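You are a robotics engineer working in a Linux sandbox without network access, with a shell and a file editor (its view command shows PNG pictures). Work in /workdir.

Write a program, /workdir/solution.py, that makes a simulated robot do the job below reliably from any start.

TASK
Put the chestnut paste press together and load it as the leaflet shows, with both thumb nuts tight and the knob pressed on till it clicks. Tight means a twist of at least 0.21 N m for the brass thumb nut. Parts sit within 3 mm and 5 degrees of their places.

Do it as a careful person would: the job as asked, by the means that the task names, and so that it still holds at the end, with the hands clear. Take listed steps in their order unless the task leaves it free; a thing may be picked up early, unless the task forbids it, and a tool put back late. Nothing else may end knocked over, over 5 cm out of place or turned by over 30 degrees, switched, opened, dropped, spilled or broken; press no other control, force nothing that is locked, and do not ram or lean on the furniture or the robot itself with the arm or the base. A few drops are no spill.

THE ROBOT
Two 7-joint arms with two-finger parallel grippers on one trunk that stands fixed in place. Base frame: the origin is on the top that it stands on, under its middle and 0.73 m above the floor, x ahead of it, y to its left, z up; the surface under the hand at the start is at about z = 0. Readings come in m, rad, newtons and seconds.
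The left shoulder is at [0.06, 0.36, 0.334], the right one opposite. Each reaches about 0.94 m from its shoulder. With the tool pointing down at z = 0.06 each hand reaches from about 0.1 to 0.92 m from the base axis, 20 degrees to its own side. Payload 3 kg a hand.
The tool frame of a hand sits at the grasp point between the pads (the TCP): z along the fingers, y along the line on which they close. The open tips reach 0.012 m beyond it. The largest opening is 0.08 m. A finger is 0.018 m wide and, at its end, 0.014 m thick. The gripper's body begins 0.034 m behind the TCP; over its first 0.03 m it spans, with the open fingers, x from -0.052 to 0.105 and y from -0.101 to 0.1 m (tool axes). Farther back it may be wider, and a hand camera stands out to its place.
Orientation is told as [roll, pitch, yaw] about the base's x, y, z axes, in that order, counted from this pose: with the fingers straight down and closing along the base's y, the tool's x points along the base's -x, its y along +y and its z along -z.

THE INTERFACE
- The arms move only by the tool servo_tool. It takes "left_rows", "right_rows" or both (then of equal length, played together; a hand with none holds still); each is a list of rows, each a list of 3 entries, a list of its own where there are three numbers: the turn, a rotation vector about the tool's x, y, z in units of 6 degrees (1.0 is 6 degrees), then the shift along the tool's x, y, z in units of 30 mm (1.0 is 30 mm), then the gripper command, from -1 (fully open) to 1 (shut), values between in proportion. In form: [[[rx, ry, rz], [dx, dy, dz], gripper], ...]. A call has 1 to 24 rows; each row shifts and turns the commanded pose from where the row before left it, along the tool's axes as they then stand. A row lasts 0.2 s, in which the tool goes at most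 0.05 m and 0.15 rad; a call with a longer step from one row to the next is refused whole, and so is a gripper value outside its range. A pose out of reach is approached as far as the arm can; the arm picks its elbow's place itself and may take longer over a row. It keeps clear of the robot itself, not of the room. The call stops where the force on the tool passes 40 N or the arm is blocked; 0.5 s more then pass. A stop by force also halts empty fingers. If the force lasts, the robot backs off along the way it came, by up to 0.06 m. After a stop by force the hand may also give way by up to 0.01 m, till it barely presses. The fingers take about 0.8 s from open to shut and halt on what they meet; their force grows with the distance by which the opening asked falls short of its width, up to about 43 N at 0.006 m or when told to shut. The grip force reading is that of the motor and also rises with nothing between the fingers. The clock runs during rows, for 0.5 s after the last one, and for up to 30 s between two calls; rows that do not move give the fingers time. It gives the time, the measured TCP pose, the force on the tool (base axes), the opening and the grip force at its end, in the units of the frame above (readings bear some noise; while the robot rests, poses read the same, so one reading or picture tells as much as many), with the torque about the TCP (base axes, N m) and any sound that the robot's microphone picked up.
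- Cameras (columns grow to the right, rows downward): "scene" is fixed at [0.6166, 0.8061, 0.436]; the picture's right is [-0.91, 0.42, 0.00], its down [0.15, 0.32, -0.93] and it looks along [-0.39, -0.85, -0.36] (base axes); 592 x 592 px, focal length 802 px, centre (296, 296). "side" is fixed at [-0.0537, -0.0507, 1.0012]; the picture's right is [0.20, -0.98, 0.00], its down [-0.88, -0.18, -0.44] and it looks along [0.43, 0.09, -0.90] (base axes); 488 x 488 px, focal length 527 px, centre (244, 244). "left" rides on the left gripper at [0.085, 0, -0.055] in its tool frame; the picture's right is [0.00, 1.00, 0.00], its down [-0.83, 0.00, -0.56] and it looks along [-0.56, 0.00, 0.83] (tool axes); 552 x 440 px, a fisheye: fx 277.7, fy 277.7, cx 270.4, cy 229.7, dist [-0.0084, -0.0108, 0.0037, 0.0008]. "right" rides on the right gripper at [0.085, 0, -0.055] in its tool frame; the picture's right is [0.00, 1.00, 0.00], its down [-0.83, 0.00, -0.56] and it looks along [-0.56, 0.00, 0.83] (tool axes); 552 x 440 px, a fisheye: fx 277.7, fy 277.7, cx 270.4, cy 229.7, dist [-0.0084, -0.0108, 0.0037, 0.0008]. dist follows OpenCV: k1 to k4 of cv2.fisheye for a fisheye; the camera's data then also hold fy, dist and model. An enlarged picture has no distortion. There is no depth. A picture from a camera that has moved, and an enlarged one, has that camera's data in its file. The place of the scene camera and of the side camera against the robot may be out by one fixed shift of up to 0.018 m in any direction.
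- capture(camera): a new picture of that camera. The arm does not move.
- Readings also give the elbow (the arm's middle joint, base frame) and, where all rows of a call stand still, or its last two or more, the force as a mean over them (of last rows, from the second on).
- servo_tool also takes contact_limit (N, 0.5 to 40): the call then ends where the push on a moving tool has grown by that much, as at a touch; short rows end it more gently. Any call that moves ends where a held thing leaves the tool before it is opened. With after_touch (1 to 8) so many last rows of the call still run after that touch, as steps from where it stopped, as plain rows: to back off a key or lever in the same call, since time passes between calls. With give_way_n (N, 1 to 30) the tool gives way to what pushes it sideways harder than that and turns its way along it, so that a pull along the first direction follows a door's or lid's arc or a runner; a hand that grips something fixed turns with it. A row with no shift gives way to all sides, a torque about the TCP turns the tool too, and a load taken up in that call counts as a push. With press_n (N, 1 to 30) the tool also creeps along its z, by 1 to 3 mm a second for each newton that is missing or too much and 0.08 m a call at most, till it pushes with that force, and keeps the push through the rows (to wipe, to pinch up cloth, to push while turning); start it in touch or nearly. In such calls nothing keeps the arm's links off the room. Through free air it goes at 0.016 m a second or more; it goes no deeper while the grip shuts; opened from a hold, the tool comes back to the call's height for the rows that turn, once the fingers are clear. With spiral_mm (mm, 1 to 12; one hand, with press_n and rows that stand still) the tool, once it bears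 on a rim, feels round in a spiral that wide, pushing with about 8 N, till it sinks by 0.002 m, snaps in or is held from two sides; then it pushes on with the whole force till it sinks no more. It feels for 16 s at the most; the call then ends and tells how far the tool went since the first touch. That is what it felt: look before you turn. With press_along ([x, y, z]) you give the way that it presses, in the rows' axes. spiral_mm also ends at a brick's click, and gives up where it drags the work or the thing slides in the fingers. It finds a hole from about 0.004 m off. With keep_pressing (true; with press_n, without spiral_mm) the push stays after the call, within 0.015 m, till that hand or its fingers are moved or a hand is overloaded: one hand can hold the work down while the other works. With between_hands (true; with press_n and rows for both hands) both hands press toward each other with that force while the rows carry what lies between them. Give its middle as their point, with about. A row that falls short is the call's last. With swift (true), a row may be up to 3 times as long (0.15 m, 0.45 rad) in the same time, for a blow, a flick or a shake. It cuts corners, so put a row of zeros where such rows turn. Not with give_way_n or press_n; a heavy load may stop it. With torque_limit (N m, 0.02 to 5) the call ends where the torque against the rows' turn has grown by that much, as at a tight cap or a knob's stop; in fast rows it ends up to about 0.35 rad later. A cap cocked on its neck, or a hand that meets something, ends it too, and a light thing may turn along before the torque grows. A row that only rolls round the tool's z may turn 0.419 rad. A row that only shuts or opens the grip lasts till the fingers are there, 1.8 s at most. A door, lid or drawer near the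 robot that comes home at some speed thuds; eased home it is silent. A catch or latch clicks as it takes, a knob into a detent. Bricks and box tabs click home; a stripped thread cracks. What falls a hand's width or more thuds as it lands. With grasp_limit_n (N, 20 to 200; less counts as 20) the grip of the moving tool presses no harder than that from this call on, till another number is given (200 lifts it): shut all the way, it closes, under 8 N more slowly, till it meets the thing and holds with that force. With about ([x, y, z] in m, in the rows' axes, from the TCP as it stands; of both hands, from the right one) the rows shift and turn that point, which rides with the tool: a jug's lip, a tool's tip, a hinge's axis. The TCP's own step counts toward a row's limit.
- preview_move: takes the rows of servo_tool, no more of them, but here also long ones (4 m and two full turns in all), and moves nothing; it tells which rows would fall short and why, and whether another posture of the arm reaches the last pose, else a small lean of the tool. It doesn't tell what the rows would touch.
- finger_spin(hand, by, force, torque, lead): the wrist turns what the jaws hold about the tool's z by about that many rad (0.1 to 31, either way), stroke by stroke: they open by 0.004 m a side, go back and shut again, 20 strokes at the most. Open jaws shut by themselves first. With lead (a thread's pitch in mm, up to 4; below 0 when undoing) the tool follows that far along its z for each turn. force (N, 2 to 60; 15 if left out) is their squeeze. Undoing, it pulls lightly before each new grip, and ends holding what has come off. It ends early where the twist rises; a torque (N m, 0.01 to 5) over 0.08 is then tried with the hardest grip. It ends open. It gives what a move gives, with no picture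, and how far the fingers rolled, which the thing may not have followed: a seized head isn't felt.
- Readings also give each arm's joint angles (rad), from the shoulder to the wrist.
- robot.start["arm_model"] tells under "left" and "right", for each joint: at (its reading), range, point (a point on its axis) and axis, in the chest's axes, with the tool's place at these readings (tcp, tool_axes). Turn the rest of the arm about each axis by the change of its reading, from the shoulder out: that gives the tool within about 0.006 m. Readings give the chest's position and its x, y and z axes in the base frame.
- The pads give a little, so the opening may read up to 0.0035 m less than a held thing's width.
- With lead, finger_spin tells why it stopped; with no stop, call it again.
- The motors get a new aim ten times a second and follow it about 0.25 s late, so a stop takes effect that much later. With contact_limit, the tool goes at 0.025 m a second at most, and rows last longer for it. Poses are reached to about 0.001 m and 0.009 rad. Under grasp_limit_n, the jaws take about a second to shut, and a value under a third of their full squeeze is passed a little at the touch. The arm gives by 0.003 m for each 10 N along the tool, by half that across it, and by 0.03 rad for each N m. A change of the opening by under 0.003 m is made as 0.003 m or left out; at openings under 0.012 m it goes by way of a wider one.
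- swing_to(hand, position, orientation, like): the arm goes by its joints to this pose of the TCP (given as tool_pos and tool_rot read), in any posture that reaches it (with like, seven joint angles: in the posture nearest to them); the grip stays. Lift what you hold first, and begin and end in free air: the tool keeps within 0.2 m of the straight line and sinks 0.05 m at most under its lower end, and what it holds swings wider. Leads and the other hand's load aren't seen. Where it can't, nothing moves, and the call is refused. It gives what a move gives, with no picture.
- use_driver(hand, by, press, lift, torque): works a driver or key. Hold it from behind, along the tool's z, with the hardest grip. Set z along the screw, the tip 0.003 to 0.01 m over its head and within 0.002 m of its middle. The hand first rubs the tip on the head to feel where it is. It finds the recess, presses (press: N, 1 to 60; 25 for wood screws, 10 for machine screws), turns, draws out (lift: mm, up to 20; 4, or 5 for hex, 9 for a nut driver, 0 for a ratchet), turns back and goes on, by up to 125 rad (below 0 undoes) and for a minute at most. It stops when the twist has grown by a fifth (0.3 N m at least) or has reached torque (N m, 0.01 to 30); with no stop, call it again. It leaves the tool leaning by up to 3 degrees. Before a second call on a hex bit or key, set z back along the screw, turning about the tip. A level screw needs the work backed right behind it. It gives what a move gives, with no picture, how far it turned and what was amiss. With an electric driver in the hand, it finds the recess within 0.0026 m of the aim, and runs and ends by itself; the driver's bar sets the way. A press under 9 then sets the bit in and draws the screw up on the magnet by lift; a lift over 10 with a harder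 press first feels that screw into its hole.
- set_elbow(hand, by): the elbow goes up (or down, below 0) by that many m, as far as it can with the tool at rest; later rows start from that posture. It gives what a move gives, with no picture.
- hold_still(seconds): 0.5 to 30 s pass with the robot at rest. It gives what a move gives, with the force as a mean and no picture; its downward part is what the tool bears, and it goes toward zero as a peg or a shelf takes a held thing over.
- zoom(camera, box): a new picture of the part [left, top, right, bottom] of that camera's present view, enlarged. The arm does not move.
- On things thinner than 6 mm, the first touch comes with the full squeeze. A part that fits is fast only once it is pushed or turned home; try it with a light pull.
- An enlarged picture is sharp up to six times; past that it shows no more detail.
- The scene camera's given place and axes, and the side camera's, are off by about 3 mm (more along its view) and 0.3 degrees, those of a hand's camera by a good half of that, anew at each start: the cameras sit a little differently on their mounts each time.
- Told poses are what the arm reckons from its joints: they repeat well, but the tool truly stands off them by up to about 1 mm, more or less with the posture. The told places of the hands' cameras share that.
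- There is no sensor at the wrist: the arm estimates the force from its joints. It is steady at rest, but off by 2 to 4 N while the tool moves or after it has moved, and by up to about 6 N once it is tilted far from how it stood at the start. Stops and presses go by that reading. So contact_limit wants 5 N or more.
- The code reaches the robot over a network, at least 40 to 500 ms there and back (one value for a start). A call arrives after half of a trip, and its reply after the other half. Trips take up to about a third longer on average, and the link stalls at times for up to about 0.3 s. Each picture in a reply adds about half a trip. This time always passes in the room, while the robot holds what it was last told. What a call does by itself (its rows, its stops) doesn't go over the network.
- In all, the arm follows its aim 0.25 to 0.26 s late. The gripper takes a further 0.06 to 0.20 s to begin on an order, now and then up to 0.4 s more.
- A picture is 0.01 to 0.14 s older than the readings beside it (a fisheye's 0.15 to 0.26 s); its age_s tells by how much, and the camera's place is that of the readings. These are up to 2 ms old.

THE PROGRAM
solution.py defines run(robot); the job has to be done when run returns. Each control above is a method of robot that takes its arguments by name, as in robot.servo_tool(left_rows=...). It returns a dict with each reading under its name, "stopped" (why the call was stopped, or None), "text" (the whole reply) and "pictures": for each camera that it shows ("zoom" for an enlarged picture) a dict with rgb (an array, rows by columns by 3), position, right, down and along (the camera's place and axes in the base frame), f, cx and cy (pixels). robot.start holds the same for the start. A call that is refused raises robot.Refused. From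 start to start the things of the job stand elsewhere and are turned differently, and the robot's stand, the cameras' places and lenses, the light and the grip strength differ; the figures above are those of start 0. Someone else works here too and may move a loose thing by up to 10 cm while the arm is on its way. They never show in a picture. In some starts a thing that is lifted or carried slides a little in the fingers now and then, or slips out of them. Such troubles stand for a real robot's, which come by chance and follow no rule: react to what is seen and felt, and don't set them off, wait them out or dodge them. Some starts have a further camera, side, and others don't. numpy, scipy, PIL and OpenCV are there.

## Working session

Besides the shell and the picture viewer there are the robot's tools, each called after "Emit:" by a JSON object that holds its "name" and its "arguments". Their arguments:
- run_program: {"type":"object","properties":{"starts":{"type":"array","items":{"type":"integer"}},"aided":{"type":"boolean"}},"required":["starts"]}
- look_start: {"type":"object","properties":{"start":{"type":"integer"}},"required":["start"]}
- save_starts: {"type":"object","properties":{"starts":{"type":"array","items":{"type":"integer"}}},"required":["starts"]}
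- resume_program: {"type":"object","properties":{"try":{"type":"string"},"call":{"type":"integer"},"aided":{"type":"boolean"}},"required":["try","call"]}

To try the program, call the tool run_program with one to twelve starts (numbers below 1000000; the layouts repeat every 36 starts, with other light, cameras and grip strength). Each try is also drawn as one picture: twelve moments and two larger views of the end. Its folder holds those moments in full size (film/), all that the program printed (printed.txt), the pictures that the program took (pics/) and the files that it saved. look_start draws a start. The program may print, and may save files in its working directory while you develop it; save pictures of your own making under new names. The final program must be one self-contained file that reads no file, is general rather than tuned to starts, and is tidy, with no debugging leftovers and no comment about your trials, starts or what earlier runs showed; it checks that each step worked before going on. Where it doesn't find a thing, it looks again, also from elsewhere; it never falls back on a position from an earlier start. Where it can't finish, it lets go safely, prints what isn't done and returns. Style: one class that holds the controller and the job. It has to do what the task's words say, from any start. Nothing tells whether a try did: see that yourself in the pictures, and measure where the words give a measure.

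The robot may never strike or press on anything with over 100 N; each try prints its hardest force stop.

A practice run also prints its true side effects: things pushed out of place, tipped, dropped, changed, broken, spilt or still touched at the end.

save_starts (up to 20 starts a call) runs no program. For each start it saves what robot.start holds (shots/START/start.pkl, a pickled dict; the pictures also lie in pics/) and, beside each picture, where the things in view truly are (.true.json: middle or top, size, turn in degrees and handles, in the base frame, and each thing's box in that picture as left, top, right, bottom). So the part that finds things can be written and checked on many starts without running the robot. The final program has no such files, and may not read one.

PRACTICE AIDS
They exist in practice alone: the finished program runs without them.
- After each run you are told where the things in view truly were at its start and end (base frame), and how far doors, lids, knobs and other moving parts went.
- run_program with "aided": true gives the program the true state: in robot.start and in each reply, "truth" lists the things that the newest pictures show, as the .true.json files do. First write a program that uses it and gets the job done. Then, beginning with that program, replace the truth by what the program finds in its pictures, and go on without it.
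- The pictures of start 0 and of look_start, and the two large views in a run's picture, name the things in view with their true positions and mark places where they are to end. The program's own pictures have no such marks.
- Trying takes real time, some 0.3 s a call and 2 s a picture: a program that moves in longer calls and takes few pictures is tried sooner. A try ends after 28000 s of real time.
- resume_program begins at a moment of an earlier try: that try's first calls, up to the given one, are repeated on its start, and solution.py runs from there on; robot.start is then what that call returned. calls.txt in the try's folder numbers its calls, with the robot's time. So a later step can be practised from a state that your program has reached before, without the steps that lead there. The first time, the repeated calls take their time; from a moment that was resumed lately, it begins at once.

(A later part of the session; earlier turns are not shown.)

```bash
cd /workdir && cat src/f_find.py && cat dev/lib.py
```

```text
# ----------------------------------------------------------------------------------------------
# Finding parts and obstacles
# ----------------------------------------------------------------------------------------------

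def looks(probe, brightness, greenness, warmth, rest=0, shiny=False):
    """The ranges of a part's tints on a circle (radius, z) on top of it, and the height at which
    it waits. A shiny part may also be white with glare."""
    return Record(probe=circle(*probe, count=9), rest=rest, shiny=shiny,
                  ranges=np.array([brightness, greenness, warmth]).T)


PALE = (-0.3, 1), (-0.1, -0.04), (-0.1, 0.2)
WOOD = (-1.2, 0), (-0.21, -0.11), (0.2, 0.8)
BRASS = (-1, 1), (0.02, 0.13), (0.3, 0.85)
LOOKS = {
    "base": looks((40, 18), *PALE),
    "cup": looks((12, 2.4), (-1, 1), (-0.12, -0.04), (-0.1, 0.12)),
    "shelf": looks((23, 8), *WOOD, rest=15),
    "die": looks((23, 16), *BRASS, shiny=True),
    "ring": looks((23.5, 7), (-1.2, 0), (-0.45, -0.27), (0.6, 1.2)),
    "barrel": looks((22, 50), (-0.6, 0.6), (-0.05, 0.02), (-0.1, 0.08)),
    "paste": looks((10, 35), (-0.8, 0.3), (-0.07, 0), (0.45, 0.85)),
    "piston": looks((13, 12), *PALE),
    "sleeve": looks((6.8, 82), *PALE, rest=12),
    "bar": looks((14, 10), *WOOD, rest=15),
    "bush": looks((11, 18), *PALE),
    "nut": looks((9.5, 14), *BRASS, shiny=True),
    "knob": looks((10, 23), (-1.8, -0.35), (-0.12, -0.06), (-0.08, 0.12)),
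}


def tint_match(view, kind, probes):
    """How well the colour on some circles of points suits a kind of part, from 0 to 1."""
    if kind not in view.matches:
        off = (view.tints - np.clip(view.tints, *LOOKS[kind].ranges)) * np.float32([4, 40, 10])
        glare = (view.rgb[..., 0] > 235) * np.float32(0.8 * LOOKS[kind].shiny)
        view.matches = {kind: np.maximum(np.exp(-(off ** 2).sum(2)), glare)}
    return sample(view.matches[kind], project(view, probes)).mean(-1)


def likeness(views, body, others=()):
    """How well edges and colour in the pictures bear a body out, from 0 to 1."""
    total, count, tints = 0, 0, []
    for view in views:
        edges = edges_shown(view, body, others)
        if len(edges):
            total += agreement(view, edges, np.zeros((1, 3)), 0)[0, 0]
            count += len(edges)
            probe = apply(body.pose, LOOKS[body.kind].probe)
            probe = probe[in_sight(view, probe)]
            tints += [tint_match(view, body.kind, probe)] if len(probe) > 2 else []
    if not tints:
        return 0
    return total / (count + 0.03 * len(SHAPES[body.kind].creases)) * np.sqrt((max(tints) + np.mean(tints)) / 2)


def rough_places(views, kind, places, spacing, count):
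    """The likeliest of some places for a standing part, as poses."""
    probe = LOOKS[kind].probe
    seen = [in_sight(view, places + probe.mean(0)) for view in views]
    tints = np.zeros(len(places))
    for view, part in zip(views, seen):
        tints[part] = np.maximum(tints[part], tint_match(view, kind, places[part, None] + probe))
    yaws = np.arange(0, 180, 5) * DEG if SHAPES[kind].slab else [0]
    sums = np.zeros((len(yaws), 2, len(places)))
    patches = places[:, 0] // 120 * 100 + places[:, 1] // 120
    for view, part in zip(views, seen):
        part = part & (tints > 0.45)
        for patch in np.unique(patches[part]):
            some = np.flatnonzero(part & (patches == patch))
            middle = places[some].mean(0)
            for yaw, total in zip(yaws, sums):
                edges = edges_seen(Record(kind=kind, pose=upright(middle, yaw)), view.eye[:3, 3])
                edges = edges[np.linspace(0, len(edges) - 1, 120).astype(int)]
                total[:, some] += agreement(view, edges, places[some] - middle, spacing / 2)
    scores = np.sqrt(tints) * sums[:, 0] / (sums[:, 1] + 20)
    best, poses = scores.max(0), []
    while len(poses) < count and best.max(initial=0) > 0.02:
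        at = best.argmax()
        poses.append(upright(places[at], yaws[scores[:, at].argmax()]))
        best[norm(places - places[at]) < 12] = 0
    return poses


def find(views, kind, allowed, count=4):
    """The parts of a kind that may stand on the allowed cells of the map, the likeliest first."""
    stride = 2 if SHAPES[kind].slab else 1
    places = cell_middles(LOOKS[kind].rest)[::stride, ::stride][allowed[::stride, ::stride]]
    found = []
    for pose in rough_places(views, kind, places, stride * CELL, count):
        body = Record(kind=kind, pose=pose)
        spread = (3, 3, 2, 0, 0, 3 if SHAPES[kind].slab else 0)
        fit(views, [group([body], spread)], reaches=(2, 2, 1.5, 1, 1))
        body.likeness = likeness(views, body)
        found.append(body)
    return sorted(found, key=lambda body: -body.likeness)


def table_mask(view):
    _, greenness, warmth = view.tints.transpose(2, 0, 1)
    mask = (abs(greenness) < 0.035) & (abs(warmth) < 0.22) & (view.open > 0)
    return cv2.morphologyEx(mask.astype(np.uint8), cv2.MORPH_OPEN, np.ones((5, 5), np.uint8))


def carved_heights(views):
    """How high things may be at most: where a picture shows the table, all in front of it is free."""
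    heights = np.full(MAP_SIZE, TALLEST, np.float32)
    masks = [table_mask(view) for view in views]
    for z in (0, 8, 16, 25, 35, 50, 65, 80, 100, 125, 150, 180, 220):
        for view, mask in zip(views, masks):
            unknown = heights == TALLEST
            heights[unknown] = np.where(sample(mask, project(view, cell_middles(z)[unknown])), z, TALLEST)
    return heights


def room_of(views):
    """The bare table, the walls beyond it, the leaflets that lean back on it and all lesser things."""
    heights = carved_heights(views)
    x, y, _ = cell_middles(0).transpose(2, 0, 1)
    bare = heights == 0
    ahead = (x > ROBOT_FRONT) & ~bare
    leaning = ahead & cv2.morphologyEx((~bare).astype(np.uint8), cv2.MORPH_OPEN, np.ones((85, 85))).astype(bool)
    leaning = grown(leaning, 12) & ahead
    foot = np.maximum.accumulate(np.where(leaning, -np.inf, x), 0)
    heights[leaning] = np.minimum(heights, 12 + LEAFLET_SLOPE * (x - foot))[leaning]
    heights[~ahead] = 0
    walls = (x > np.percentile(x[bare], 99.7) - 5) | (y < np.percentile(y[bare], 0.02) + 5)
    heights[walls & (y > MAP_CORNER[1] + 20)] = 2000
    return Record(heights=heights, bare=bare, leaning=leaning, lesser=ahead & ~leaning & ~walls,
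                  within=grown(bare, 90) & ~leaning & ~walls & (robot_heights() == 0))


def mask_leaflets(view, room):
    some = room.leaning & grown(room.bare, 170) & (room.heights < TALLEST + 1)
    points = cell_middles(0)[some] + np.outer(room.heights[some], (0, 0, 1))
    pixels = np.round(project(view, points)).astype(int)
    pixels = pixels[((pixels >= 0) & (pixels < view.lens.size)).all(1)]
    cover = np.zeros_like(view.open)
    cover[pixels[:, 1], pixels[:, 0]] = 1
    view.open[cv2.morphologyEx(cover, cv2.MORPH_CLOSE, np.ones((15, 15))) > 0] = 0
    view.fields = {}


def footprint(body, margin):
    heights = np.zeros(MAP_SIZE, np.float32)
    stamp_part(heights, body.kind, raised(body.pose, 1))
    return grown(heights > 0, margin)
import pickle,sys,time,os,json,glob
_src=''.join(open('/workdir/src/'+f).read()+'\n' for f in sorted(os.listdir('/workdir/src')) if f.endswith('.py') and f<'h')
exec(compile(_src,'/tmp/all.py','exec'));open('/tmp/all.py','w').write(_src)
from PIL import Image
np.set_printoptions(suppress=True,precision=2,linewidth=170)
NAMES={'press base':'base','catch cup':'cup','barrel shelf':'shelf','perforated die':'die','red seal ring':'ring','clear barrel':'barrel','chestnut paste roll':'paste','piston':'piston','long sleeve':'sleeve','top bar':'bar','guide bush':'bush','brass thumb nut':'nut','round knob':'knob'}
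def tpose(t):
    k=NAMES[t['name']];c=np.array(t['centre'])*1000
    return upright((c[0],c[1],(c[2]-SHAPES[k].height/2+t['foot_top_z'][0]*1000)/2),t['yaw']*DEG)
_a=34.2*DEG;_M=np.array([[0,1,0],[-np.cos(_a),0,-np.sin(_a)],[-np.sin(_a),0,np.cos(_a)]]).T
TOLD={'left':frame((85.8,-.75,-55.3),_M),'right':frame((84.65,-.75,-55.3),_M)}
def mkview(p,h,r,mount=None):
    v=view_of(p,told_eye(p)@inverse(TOLD[h]),TOLD[h] if mount is None else mount[h]);v.hand=h;v.raw=p['rgb']
    if mount is not None:mask_hand(v,r[h+'_opening']*1000)
    return v
def mounts(V): return {h:shifted(TOLD[h],-mount_error(mkview(p,h,r))) for k,h,p,r in V if k=='open'}
def survey(st):
    V=pickle.load(open(f'/workdir/runs/008_start{st}/views.pkl','rb'));T=[]
    for k,h,p,r in V:
        for t in r['truth']:
            if not any(u['name']==t['name'] and norm(np.subtract(u['centre'],t['centre']))<.01 for u in T):T.append(t)
    return V,T
def draw(view,bodies,others=(),k=2,colour=(255,0,255)):
    im=cv2.resize(view.raw,None,fx=k,fy=k,interpolation=cv2.INTER_CUBIC)
    for b in bodies:
        e=edges_shown(view,b,[*bodies,*others])
        if len(e):
            for q in project(view,e[:,:3]):cv2.circle(im,tuple(np.round(((q+.5)*k-.5)*16).astype(int).tolist()),int(10*k),colour,-1,cv2.LINE_AA,4)
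    return im
def sheet(ims,size=550,cols=3,out='/workdir/pics/a.png',tags=None):
    W=np.zeros(((len(ims)+cols-1)//cols*size,cols*size,3),np.uint8)
    for i,m in enumerate(ims):
        k=size/max(m.shape[:2]);m=cv2.resize(m,None,fx=k,fy=k,interpolation=cv2.INTER_AREA)[:size,:size].copy()
        if tags:cv2.putText(m,str(tags[i]),(4,14),0,.5,(255,255,0),1)
        W[i//cols*size:i//cols*size+m.shape[0],i%cols*size:i%cols*size+m.shape[1]]=m
    Image.fromarray(W).save(out)
def closeups(runs=('012','013','016','022')):
    M=mounts(survey(0)[0])
    for run in runs:
        for tag,h,p,s,tr in pickle.load(open(f'/workdir/runs/{run}_start0/shots.pkl','rb')):
            yield tag,mkview(p,h,s,M),[Record(kind=t['kind'],pose=t['pose'].copy()) for t in tr]
```

```bash
cd /workdir && cat dev/p1.py
```

```text
NAMES={'press base':'base','catch cup':'cup','barrel shelf':'shelf','perforated die':'die','red seal ring':'ring','clear barrel':'barrel','chestnut paste roll':'paste','piston':'piston','long sleeve':'sleeve','top bar':'bar','guide bush':'bush','brass thumb nut':'nut','round knob':'knob'}
import pickle,time
def tpose(t):
    k=NAMES[t['name']];c=np.array(t['centre'])*1000
    return upright((c[0],c[1],(c[2]-SHAPES[k].height/2+t['foot_top_z'][0]*1000)/2),t['yaw']*DEG)
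class Job:
    def __init__(s,robot):
        s.robot=robot;s.state={};s.aim={h:None for h in SIDES};s.truth=[];s.shots=[];s.leaf=None
        s.note(robot.start)
        for h in SIDES:s.aim[h]=s.opening(h)
    def note(s,r):
        if 'left_tool_pos' in r:s.state=r
        for t in r.get('truth') or []:
            if t['name'] in NAMES:
                k=NAMES[t['name']];p=tpose(t)
                same=[u for u in s.truth if u.kind==k]
                if k in('nut','sleeve'):
                    same=sorted(same,key=lambda u:norm(u.pose[:3,3]-p[:3,3]))
                    if len(same)<2 and (not same or norm(same[0].pose[:3,3]-p[:3,3])>20):same=[]
                if same:same[0].pose=p;same[0].raw=t
                else:s.truth.append(Record(kind=k,pose=p,raw=t))
            if t['name']=='press leaflet':s.leaf=t
        return r
    def call(s,name,**kw):
        r=s.note(getattr(s.robot,name)(**kw));return r
    def pose(s,h): return frame(np.array(s.state[h+'_tool_pos'])*1000,Rotation.from_euler('xyz',s.state[h+'_tool_rot']).as_matrix()@FINGERS_DOWN)
    def opening(s,h): return s.state[h+'_opening']*1000
    def force(s,h): return np.array(s.state[h+'_contact_force'])
    def joints(s,h): return np.array(s.state[h+'_joint angles'])
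    def log(s,h,what,goal=None):
        P=s.pose(h);e='' if goal is None else f' err {np.round(P[:3,3]-goal[:3,3],1)} rot {np.round(turn_between(goal,P)*1000)}'
        print(f"{s.state['t']:6.1f} {h} {what} z={P[2,3]:.1f}{e} F{np.round(s.force(h),1)} w={s.opening(h):.1f} g={s.state[h+'_gripper_force']} {(s.state['stopped'] or '')[:70]}",s.state.get('sound',''))
    def glide(s,h,goal,step=40,start=None,log=True,**kw):
        start=s.pose(h) if start is None else start
        turn=turn_between(start,goal);way=goal[:3,3]-start[:3,3]
        n=int(np.ceil(max(norm(way)/step,norm(turn)/.14,1e-6)));g=float(np.clip(1-s.aim[h]/40,-1,1))
        rows=[[list(turn/n/(6*DEG)),list(way@start[:3,:3]@turned(turn*i/n)/n/30),g] for i in range(n)]
        for i in range(0,n,24):
            r=s.call('servo_tool',**{h+'_rows':rows[i:i+24]},**kw)
            if r['stopped']:break
        if log:s.log(h,'glide',goal)
        return r['stopped']
    def lift(s,h,dz,**kw): return s.glide(h,raised(s.pose(h),dz),**kw)
    def grip(s,h,w,**kw):
        s.aim[h]=w;s.call('servo_tool',**{h+'_rows':[[[0,0,0],[0,0,0],float(np.clip(1-w/40,-1,1))]]},**kw);s.log(h,f'grip {w}')
    def swing(s,h,q):
        for k in route(s.maps(None,h),h,s.joints(h),q,HAND_SKIN[::3]):s.swing1(h,k)
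    def swing1(s,h,q):
        P=forward(h,q)[0]
        s.call('swing_to',hand=h,position=list(P[:3,3]/1000),orientation=list(Rotation.from_matrix(P[:3,:3]@FINGERS_DOWN).as_euler('xyz')),like=list(q));s.log(h,f'swing dq {abs(s.joints(h)-q).max():.2f}',P)
    def camera(s,h):
        a=34.2*DEG;return s.pose(h)@frame((85,0,-55),np.array([[0,1,0],[-np.cos(a),0,-np.sin(a)],[-np.sin(a),0,np.cos(a)]]).T)
    def zoom(s,h,points,tag):
        q=apply(inverse(s.camera(h)),points);r=np.hypot(q[:,0],q[:,1])+1e-9;u=277.7*np.arctan2(r,q[:,2])[:,None]*q[:,:2]/r[:,None]+[270.4,229.7]
        lo,hi=u.min(0)-8,u.max(0)+8;c=(lo+hi)/2;w=min(max(hi-lo)/2,170);c=np.clip(c,w,np.array([552,440])-w)
        r=s.call('zoom',camera=h,box=[float(v) for v in(*(c-w),*(c+w))])
        s.shots.append((tag,h,r['pictures']['zoom'],{k:v for k,v in s.state.items() if k!='pictures'},[Record(kind=t.kind,pose=t.pose).__dict__ for t in s.truth]))
        pickle.dump(s.shots,open('shots.pkl','wb'))
    def maps(s,skip,h):
        H=robot_heights();stamp_shoulder(H,'left' if h=='right' else 'right',PARKED_BACK)
        for t in s.truth:
            if t is not skip:stamp_part(H,t.kind,t.pose)
        stamp(H,np.array([(x,y) for x in(680,990) for y in(-990,990)]),2000)
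        if s.leaf:
            c=np.array(s.leaf['centre'])*1000;x0=c[0]-96
            for k in range(0,170,5):stamp(H,np.array([(x,c[1]+y) for x in(x0+k-8,900) for y in(-215,215)]),8+k*1.6)
        return widened(H)
    def rate(s,maps,h,T,skin,crest):
        c=clearance(maps,apply(T,skin))
        if c<2:return None
        q,strain=easiest_posture(h,T)
        if q is None or not arm_is_clear(maps,h,q):return None
        for z in np.linspace(T[2,3],max(crest,T[2,3]+30),4)[1:]:
            q,more=easiest_posture(h,raised(T,z-T[2,3]),q);strain=max(strain,more)
            if q is None:return None
        return Record(cost=strain+20/c,tool=T,joints=q,clear=c,strain=strain)
    def plan(s,part,st,goal):
        M={h:s.maps(part,h) for h in SIDES};best=None;form=SHAPES[st.kind];wide=hand_skin(min(st.width+12,80));narrow=hand_skin(st.width+8);crest=280+st.tip
        for tilt in np.array([0] if st.kind=='nut' else[0,12,-12,24,-24,36,-36])*DEG:
            if best and best.cost<abs(tilt)*12+1.4:break
            for h in SIDES:
                maps=M[h]
                for spot in st.spots:
                    def G(yaw):
                        R=tool_axes(yaw,tilt);return frame(spin(2,0 if form.slab else yaw)@np.r_[spot,st.tip+6*np.cos(tilt)+9*abs(np.sin(tilt))]-6*R[:,2],R)
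                    for yaws in([[0],[np.pi]] if form.slab else[np.arange(0,360,10)*DEG]):
                        a=[s.rate(maps,h,part.pose@G(y),wide,crest) for y in yaws];a=[(r,y) for r,y in zip(a,yaws) if r]
                        if not a:continue
                        a,ya=min(a,key=lambda r:r[0].cost)
                        goals=[goal,goal@upright((0,0,0),np.pi)] if form.slab else[goal@upright((0,0,0),y-ya) for y in yaws]
                        b=[(s.rate(maps,h,raised(g,st.short)@G(ya),narrow,crest),g) for g in goals];b=[r for r in b if r[0]]
                        if not b:continue
                        b,g=min(b,key=lambda r:r[0].cost);cost=a.cost+b.cost+abs(tilt)*12
                        if not best or cost<best.cost:best=Record(cost=cost,hand=h,pick=a,put=b,goal=g,grasp=G(ya),tilt=tilt)
        return best
    def base(s): return next(t for t in s.truth if t.kind=='base')
    def ready(s):
        for h in SIDES:
            P=s.pose(h);s.glide(h,frame((min(P[0,3],600),P[1,3],400),P[:3,:3]));s.swing(h,PARKED)
    def fetch(s,st):
        s.call('capture',camera='scene')
        part=next(t for t in s.truth if t.kind==st.kind and (t.pose[2,3]<30 and norm(t.pose[:2,3]-s.base().pose[:2,3])>40));B=s.base().pose;B[2,3]=0
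        goal=B@frame((st.at,0,st.seat));t0=time.time();p=s.plan(part,st,goal);h=p.hand
        print('=====',st.kind,h,'tilt',round(p.tilt/DEG),'clear',p.pick.clear,p.put.clear,'strain',round(p.pick.strain,1),round(p.put.strain,1),'yaw rel',round((yaw_of(p.put.tool@frame(rotation=FINGERS_DOWN))-yaw_of(B))/DEG),'plan s',round(time.time()-t0,1))
        for o in SIDES:
            q=PARKED_BACK if min(norm(T[:2,3]-shoulder(o)[:2]) for T in(p.pick.tool,p.put.tool))<340 else PARKED
            if o!=h and abs(s.joints(o)-q).max()>.3:s.swing(o,q)
        s.grip(h,min(st.width+12,80));s.swing(h,p.pick.joints);form=SHAPES[st.kind]
        pts=lambda T:apply(T,np.vstack([circle(form.radius+4,0),circle(form.radius+4,form.height)]))
        s.glide(h,raised(p.pick.tool,form.height-st.tip+25));s.zoom(h,pts(part.pose),'pick '+st.kind)
        T=part.pose@p.grasp if form.slab else shifted(p.pick.tool,part.pose[:3,3]-(p.pick.tool@inverse(p.grasp))[:3,3])
        s.glide(h,raised(T,6),10);s.glide(h,T,2,contact_limit=8)
        if st.kind=='paste':s.grip(h,33.5)
        else:s.grip(h,0,grasp_limit_n=20 if st.kind in('cup','barrel','ring') else 200)
        p.grasp=inverse(T@inverse(p.grasp))@s.pose(h);p.grasp[:3,3]-=p.grasp[:3,1]*(inverse(T)@s.pose(h))[1,3]
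        s.lift(h,30,step=8);s.zoom(h,pts(s.pose(h)@inverse(p.grasp)),'held '+st.kind)
        print('   truth-held',np.round(part.pose[:3,3]-(s.pose(h)@inverse(p.grasp))[:3,3],1),part.raw['tilt'])
        s.glide(h,forward(h,p.pick.joints)[0]);s.swing(h,p.put.joints)
        over=raised(p.goal,st.entry-st.seat);top=max(st.entry,210 if st.kind=='bar' else 0)-st.entry
        s.glide(h,raised(over,top+25)@p.grasp,30);s.glide(h,raised(over,14)@p.grasp,5)
        s.zoom(h,np.vstack([pts(raised(over,14)),pts(raised(over,-form.height))]),'over '+st.kind)
        print('   truth-held',np.round(part.pose[:3,3]-(s.pose(h)@inverse(p.grasp))[:3,3],1),part.raw['tilt'])
        for dz in(8,4,1.5):s.glide(h,raised(over,dz)@p.grasp,3)
        p.part=part;p.pts=pts
        return p
    def finish(s,st,p):
        h=p.hand;s.grip(h,st.width+8);s.lift(h,SHAPES[st.kind].height-st.tip+12,step=5);s.zoom(h,p.pts(p.goal),'done '+st.kind)
        print('   final',np.round(apply(inverse(s.base().pose),p.part.pose[:3,3]),1),p.part.raw)
        s.glide(h,forward(h,p.put.joints)[0])
    def put(s,st):
        p=s.fetch(st);h=p.hand;T=raised(p.goal,st.short)@p.grasp
        left=s.pose(h)[2,3]-T[2,3]
        stop=s.lift(h,-min(6,left-1),step=1.5,contact_limit=8)
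        left=s.pose(h)[2,3]-T[2,3]
        if not stop and left>5:stop=s.lift(h,4-left,step=5,contact_limit=10)
        if not stop:stop=s.lift(h,T[2,3]-s.pose(h)[2,3]-(0 if st.short or st.kind in('piston','ring') else 2),step=1,contact_limit=6)
        s.log(h,'seat',T)
        s.finish(st,p)
def run(robot):
    s=Job(robot);s.ready()
    for st in LEAFLET[:11]:s.put(st)
```

```bash
cd /workdir && sed -n '/^def run/,$p' runs/016_start0/solution.py; echo -------; sed -n '/^def run/,$p' runs/018_start0/solution.py; echo ------; sed -n '/^def run/,$p' runs/022_start0/solution.py; echo ------; cat dev/v5.py; cat dev/v7.py; cat runs/008_start0/solution.py | sed -n '/^def run/,$p'
```

```text
def run(robot):
    s=Job(robot);s.ready()
    for st in LEAFLET[:11]:s.put(st)
def run(robot):
    s=Job(robot);h='left';s.lift(h,100)
    st=LEAFLET[12];p=s.fetch(st);h=p.hand
    s.lift(h,-12,step=1,contact_limit=5)
    s.zoom(h,p.pts(raised(p.goal,8)),'on nut');print(p.part.raw)
    P=s.pose(h);z=P[2,3];xy=(p.goal@p.grasp)[:2,3];y0=yaw_of(P@frame(rotation=FINGERS_DOWN));q7=s.joints(h)[6]*SIDES[h]
    lo,hi=sorted(np.array([JOINT_LOW[6],JOINT_HIGH[6]])*SIDES[h]);print(q7,lo,hi)
    floor=p.goal[2,3]+p.grasp[2,3]
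    def roll(a,dz,g,**kw):
        n=int(np.ceil(abs(a)/.35));r=s.call('servo_tool',**{h+'_rows':[[[0,0,a/n/(6*DEG)],[0,0,dz/n/30],g]]*n},**kw);s.log(h,f'roll {a:.2f} q7 {s.joints(h)[6]:.2f} xy {np.round(s.pose(h)[:2,3]-xy,1)} lean {np.round(s.pose(h)[2,:2],3)} tq {r[h+"_wrist_torque"]}');return r['stopped']
    total=0
    for i in range(14):
        q=s.joints(h)[6]*SIDES[h];a=min(hi-.5-q,4.2)
        stop=roll(a,min(a/2/np.pi*1.5,s.pose(h)[2,3]-floor),1,torque_limit=.42);d=s.joints(h)[6]*SIDES[h]-q;total+=d;z=max(floor,z-d/2/np.pi*1.5)
        s.grip(h,38);s.zoom(h,p.pts(raised(p.goal,8)),'nut');print('  total',round(total,1),p.part.raw['foot_top_z'],p.part.raw['yaw'])
        if stop and z<floor+1:break
        roll(hi-4.7-s.joints(h)[6]*SIDES[h],0,1-38/40)
        s.glide(h,frame((*xy,z),tool_axes(yaw_of(s.pose(h)@frame(rotation=FINGERS_DOWN)))));s.grip(h,0)
    s.lift(h,110)
    st=LEAFLET[13];p=s.fetch(st);h=p.hand
    s.lift(h,-12,step=1,contact_limit=5);s.zoom(h,p.pts(raised(p.goal,0)),'on knob');print(p.part.raw)
    for i in range(10):
        s.lift(h,-1.5,step=.75);print([l for l in s.state['text'].split('\n') if l.split(':')[0] not in s.state or 'sound' in l or 'hear' in l],[k for k in s.state if 'left' not in k and 'right' not in k])
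        s.zoom(h,np.vstack([p.pts(p.goal),p.pts(raised(p.goal,-90))]),'knob');print([(t.kind,t.raw['foot_top_z']) for t in s.truth if t.kind in('knob','piston','paste')])
        if s.force(h)[2]>30 or 'click' in s.state['text']:break
    s.lift(h,4,step=1);s.finish(st,p)
-------
def run(robot):
    s=Job(robot);s.ready()
    for st in LEAFLET[:11]:s.put(st)
def run(robot):
    s=Job(robot);h='left';s.aim[h]=0
    def rep(tag):
        r=robot.zoom(camera='scene',box=[300,190,400,340]);s.note(r)
        print(tag,[(t.kind,round(t.pose[2,3],1)) for t in s.truth if t.kind in('knob','piston','paste')])
    rep('start');s.lift(h,3,step=1);rep('free')
    for lim in(5,8,10,12,14,16,18):
        r=s.call('servo_tool',left_rows=[[[0,0,0],[0,0,5/30],1]]*5+[[[0,0,0],[0,0,-14/30],1]],contact_limit=lim,after_touch=1);s.log(h,f'press {lim}');print(r.get('heard'),r['stopped']);rep('after')
        s.glide(h,raised(s.pose(h),226.5-s.pose(h)[2,3]),1.5)
        if r.get('heard'):break
    s.grip(h,50);s.lift(h,30);rep('end')
------
def run(robot):
    s=Job(robot);s.ready()
    for st in LEAFLET[:11]:s.put(st)
def run(robot):
    s=Job(robot);h='left';s.lift(h,60);st=LEAFLET[3]
    p=s.fetch(st);h=p.hand;part=p.part
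    def rep(tag):
        s.zoom(h,apply(p.goal,np.vstack([circle(45,-6),circle(45,30)])),tag);print('   ',tag,np.round(apply(inverse(s.base().pose),np.array(part.raw['centre'])*1000),1),part.raw['tilt'])
    rep('hover')
    s.lift(h,-7,step=.7,contact_limit=5);rep('touch')
    s.lift(h,1);s.grip(h,14);rep('open')
    s.lift(h,10,step=3);rep('up')
    T=p.put.tool.copy();T[:3,3]=apply(p.goal,(0,0,14+12+6));s.grip(h,43);s.glide(h,raised(T,5));s.glide(h,T,3);rep('above')
    s.lift(h,-17,step=1.5,contact_limit=6);rep('pressed');s.lift(h,25,step=5);rep('end')
------
from lib import *
ims=[]
ORDER='base shelf bar ring die paste bush nut nut knob piston sleeve sleeve cup barrel'.split()
for st in map(int,sys.argv[1:]):
    t0=time.time();V,T=survey(st);M=mounts(V);views=[mkview(p,h,r,M) for k,h,p,r in V if k=='zoom'];room=room_of([mkview(p,h,r,M) for k,h,p,r in V if k=='fish'])
    for v in views:mask_leaflets(v,room)
    B=[Record(kind=NAMES[t['name']],pose=tpose(t)) for t in T if t['name'] in NAMES];line=[];got=[];tm={'room':round(time.time()-t0,1)}
    for kind in ORDER:
        t1=time.time();ok=room.within.copy();f=SHAPES[kind]
        for g in got:ok&=~footprint(g,.7*(f.slab[1] if f.slab else f.radius))
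        F=find(views,kind,ok);tr=[b for b in B if b.kind==kind];d=lambda f:min(norm(f.pose[:2,3]-b.pose[:2,3]) for b in tr)
        got.append(F[0]);bad=[f for f in F if d(f)>=4];tm[kind]=round(time.time()-t1,1)
        what=min(T,key=lambda t:norm(np.array(t['centre'][:2])*1000-bad[0].pose[:2,3]))['name'].split()[-1] if bad else ''
        line.append(f"{kind} {'WRONG' if d(F[0])>4 else ''}{F[0].likeness:.2f}/{bad[0].likeness if bad else 0:.2f}{' '+what if bad and bad[0].likeness>F[0].likeness*.7 else ''}")
    x,y,_=CELLS.transpose(2,0,1)
    print(st,round(time.time()-t0),'s','x',x[room.bare].max(),'y',y[room.bare].min(),y[room.bare].max(),' | '.join(line),flush=True)
    if st==2:print(tm);sheet([(v.raw*(.4+.6*v.open[...,None])).astype(np.uint8) for v in views[1:3]+views[4:5]]+[cv2.applyColorMap(np.clip(np.minimum(room.heights,300)*.85,0,255).astype(np.uint8),cv2.COLORMAP_TURBO)[::-1,::-1,::-1].copy()],450,4)
from lib import *
rng=np.random.default_rng(0);ims=[];tags=[]
for tag,v,B in closeups():
    if not tag.startswith('pick'):continue
    kind=tag.split()[1];b=min([b for b in B if b.kind==kind],key=lambda b:norm(b.pose[:3,3]-v.tool[:3,3]));p0=b.pose.copy()
    b.pose=shifted(b.pose,rng.normal(0,2.5,3)*(1,1,0));t0=time.time();slab=SHAPES[kind].slab
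    b.pose=shifted(b.pose,best_shift([v],[b],lattice((8,8,0),.5),B))
    fit([v],[group([b],(3,3,2,.3,.3,2 if slab else 0))],B)
    print(kind.ljust(7),v.hand.ljust(5),'tool-frame err',(b.pose[:3,3]-p0[:3,3])@v.tool[:3,:3],'rot',turn_between(p0,b.pose)/DEG,'like %.2f'%likeness([v],b,B),'%.1fs'%(time.time()-t0),'grain %.2f'%v.grain)
    ims.append(draw(v,[b],B));tags.append(tag)
sheet(ims[:15],390,5,tags=tags)
def run(robot):
    x=X(robot);out=[]
    def swing(h,P,R):
        Q=ik(h,np.array(P),R);m=np.minimum(Q-LOW,HIGH-Q).min(1);Q=Q[m>.08]
        q=Q[(np.abs(Q[:,2])+np.abs(Q[:,4])).argmin()]
        x.upd(robot.swing_to(hand=h,position=list(P),orientation=list(R2rpy(R)),like=list(q)))
    park={h:fk(h,[-1.0,-.5,0,2.3,0,1.34,0])[:2] for h in SIDE}
    for h in SIDE:
        p,R=x.pose(h);x.move(h,[min(p[0],.6),p[1],.4],R)
    swing('right',*park['right'])
    for h,cs in(('left',[(.22,.14),(.45,.18),(.36,.52)]),('right',[(.22,-.14),(.45,-.18),(.36,-.48)])):
        for i,c in enumerate(cs):
            R=tool(0,22);swing(h,np.r_[c,.45]-R@CAMP,R)
            out.append(('fish',h,robot.capture(camera=h)['pictures'][h],x.r))
            out.append(('zoom',h,robot.zoom(camera=h,box=[120,20,420,320])['pictures']['zoom'],x.r))
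            if i==0:
                out.append(('open',h,robot.zoom(camera=h,box=[110,270,430,400])['pictures']['zoom'],x.r))
                x.grip(h,.02)
                out.append(('near',h,robot.zoom(camera=h,box=[200,275,340,400])['pictures']['zoom'],x.r))
                x.grip(h,.08)
        swing(h,*park[h])
    pickle.dump(out,open('views.pkl','wb'))
```

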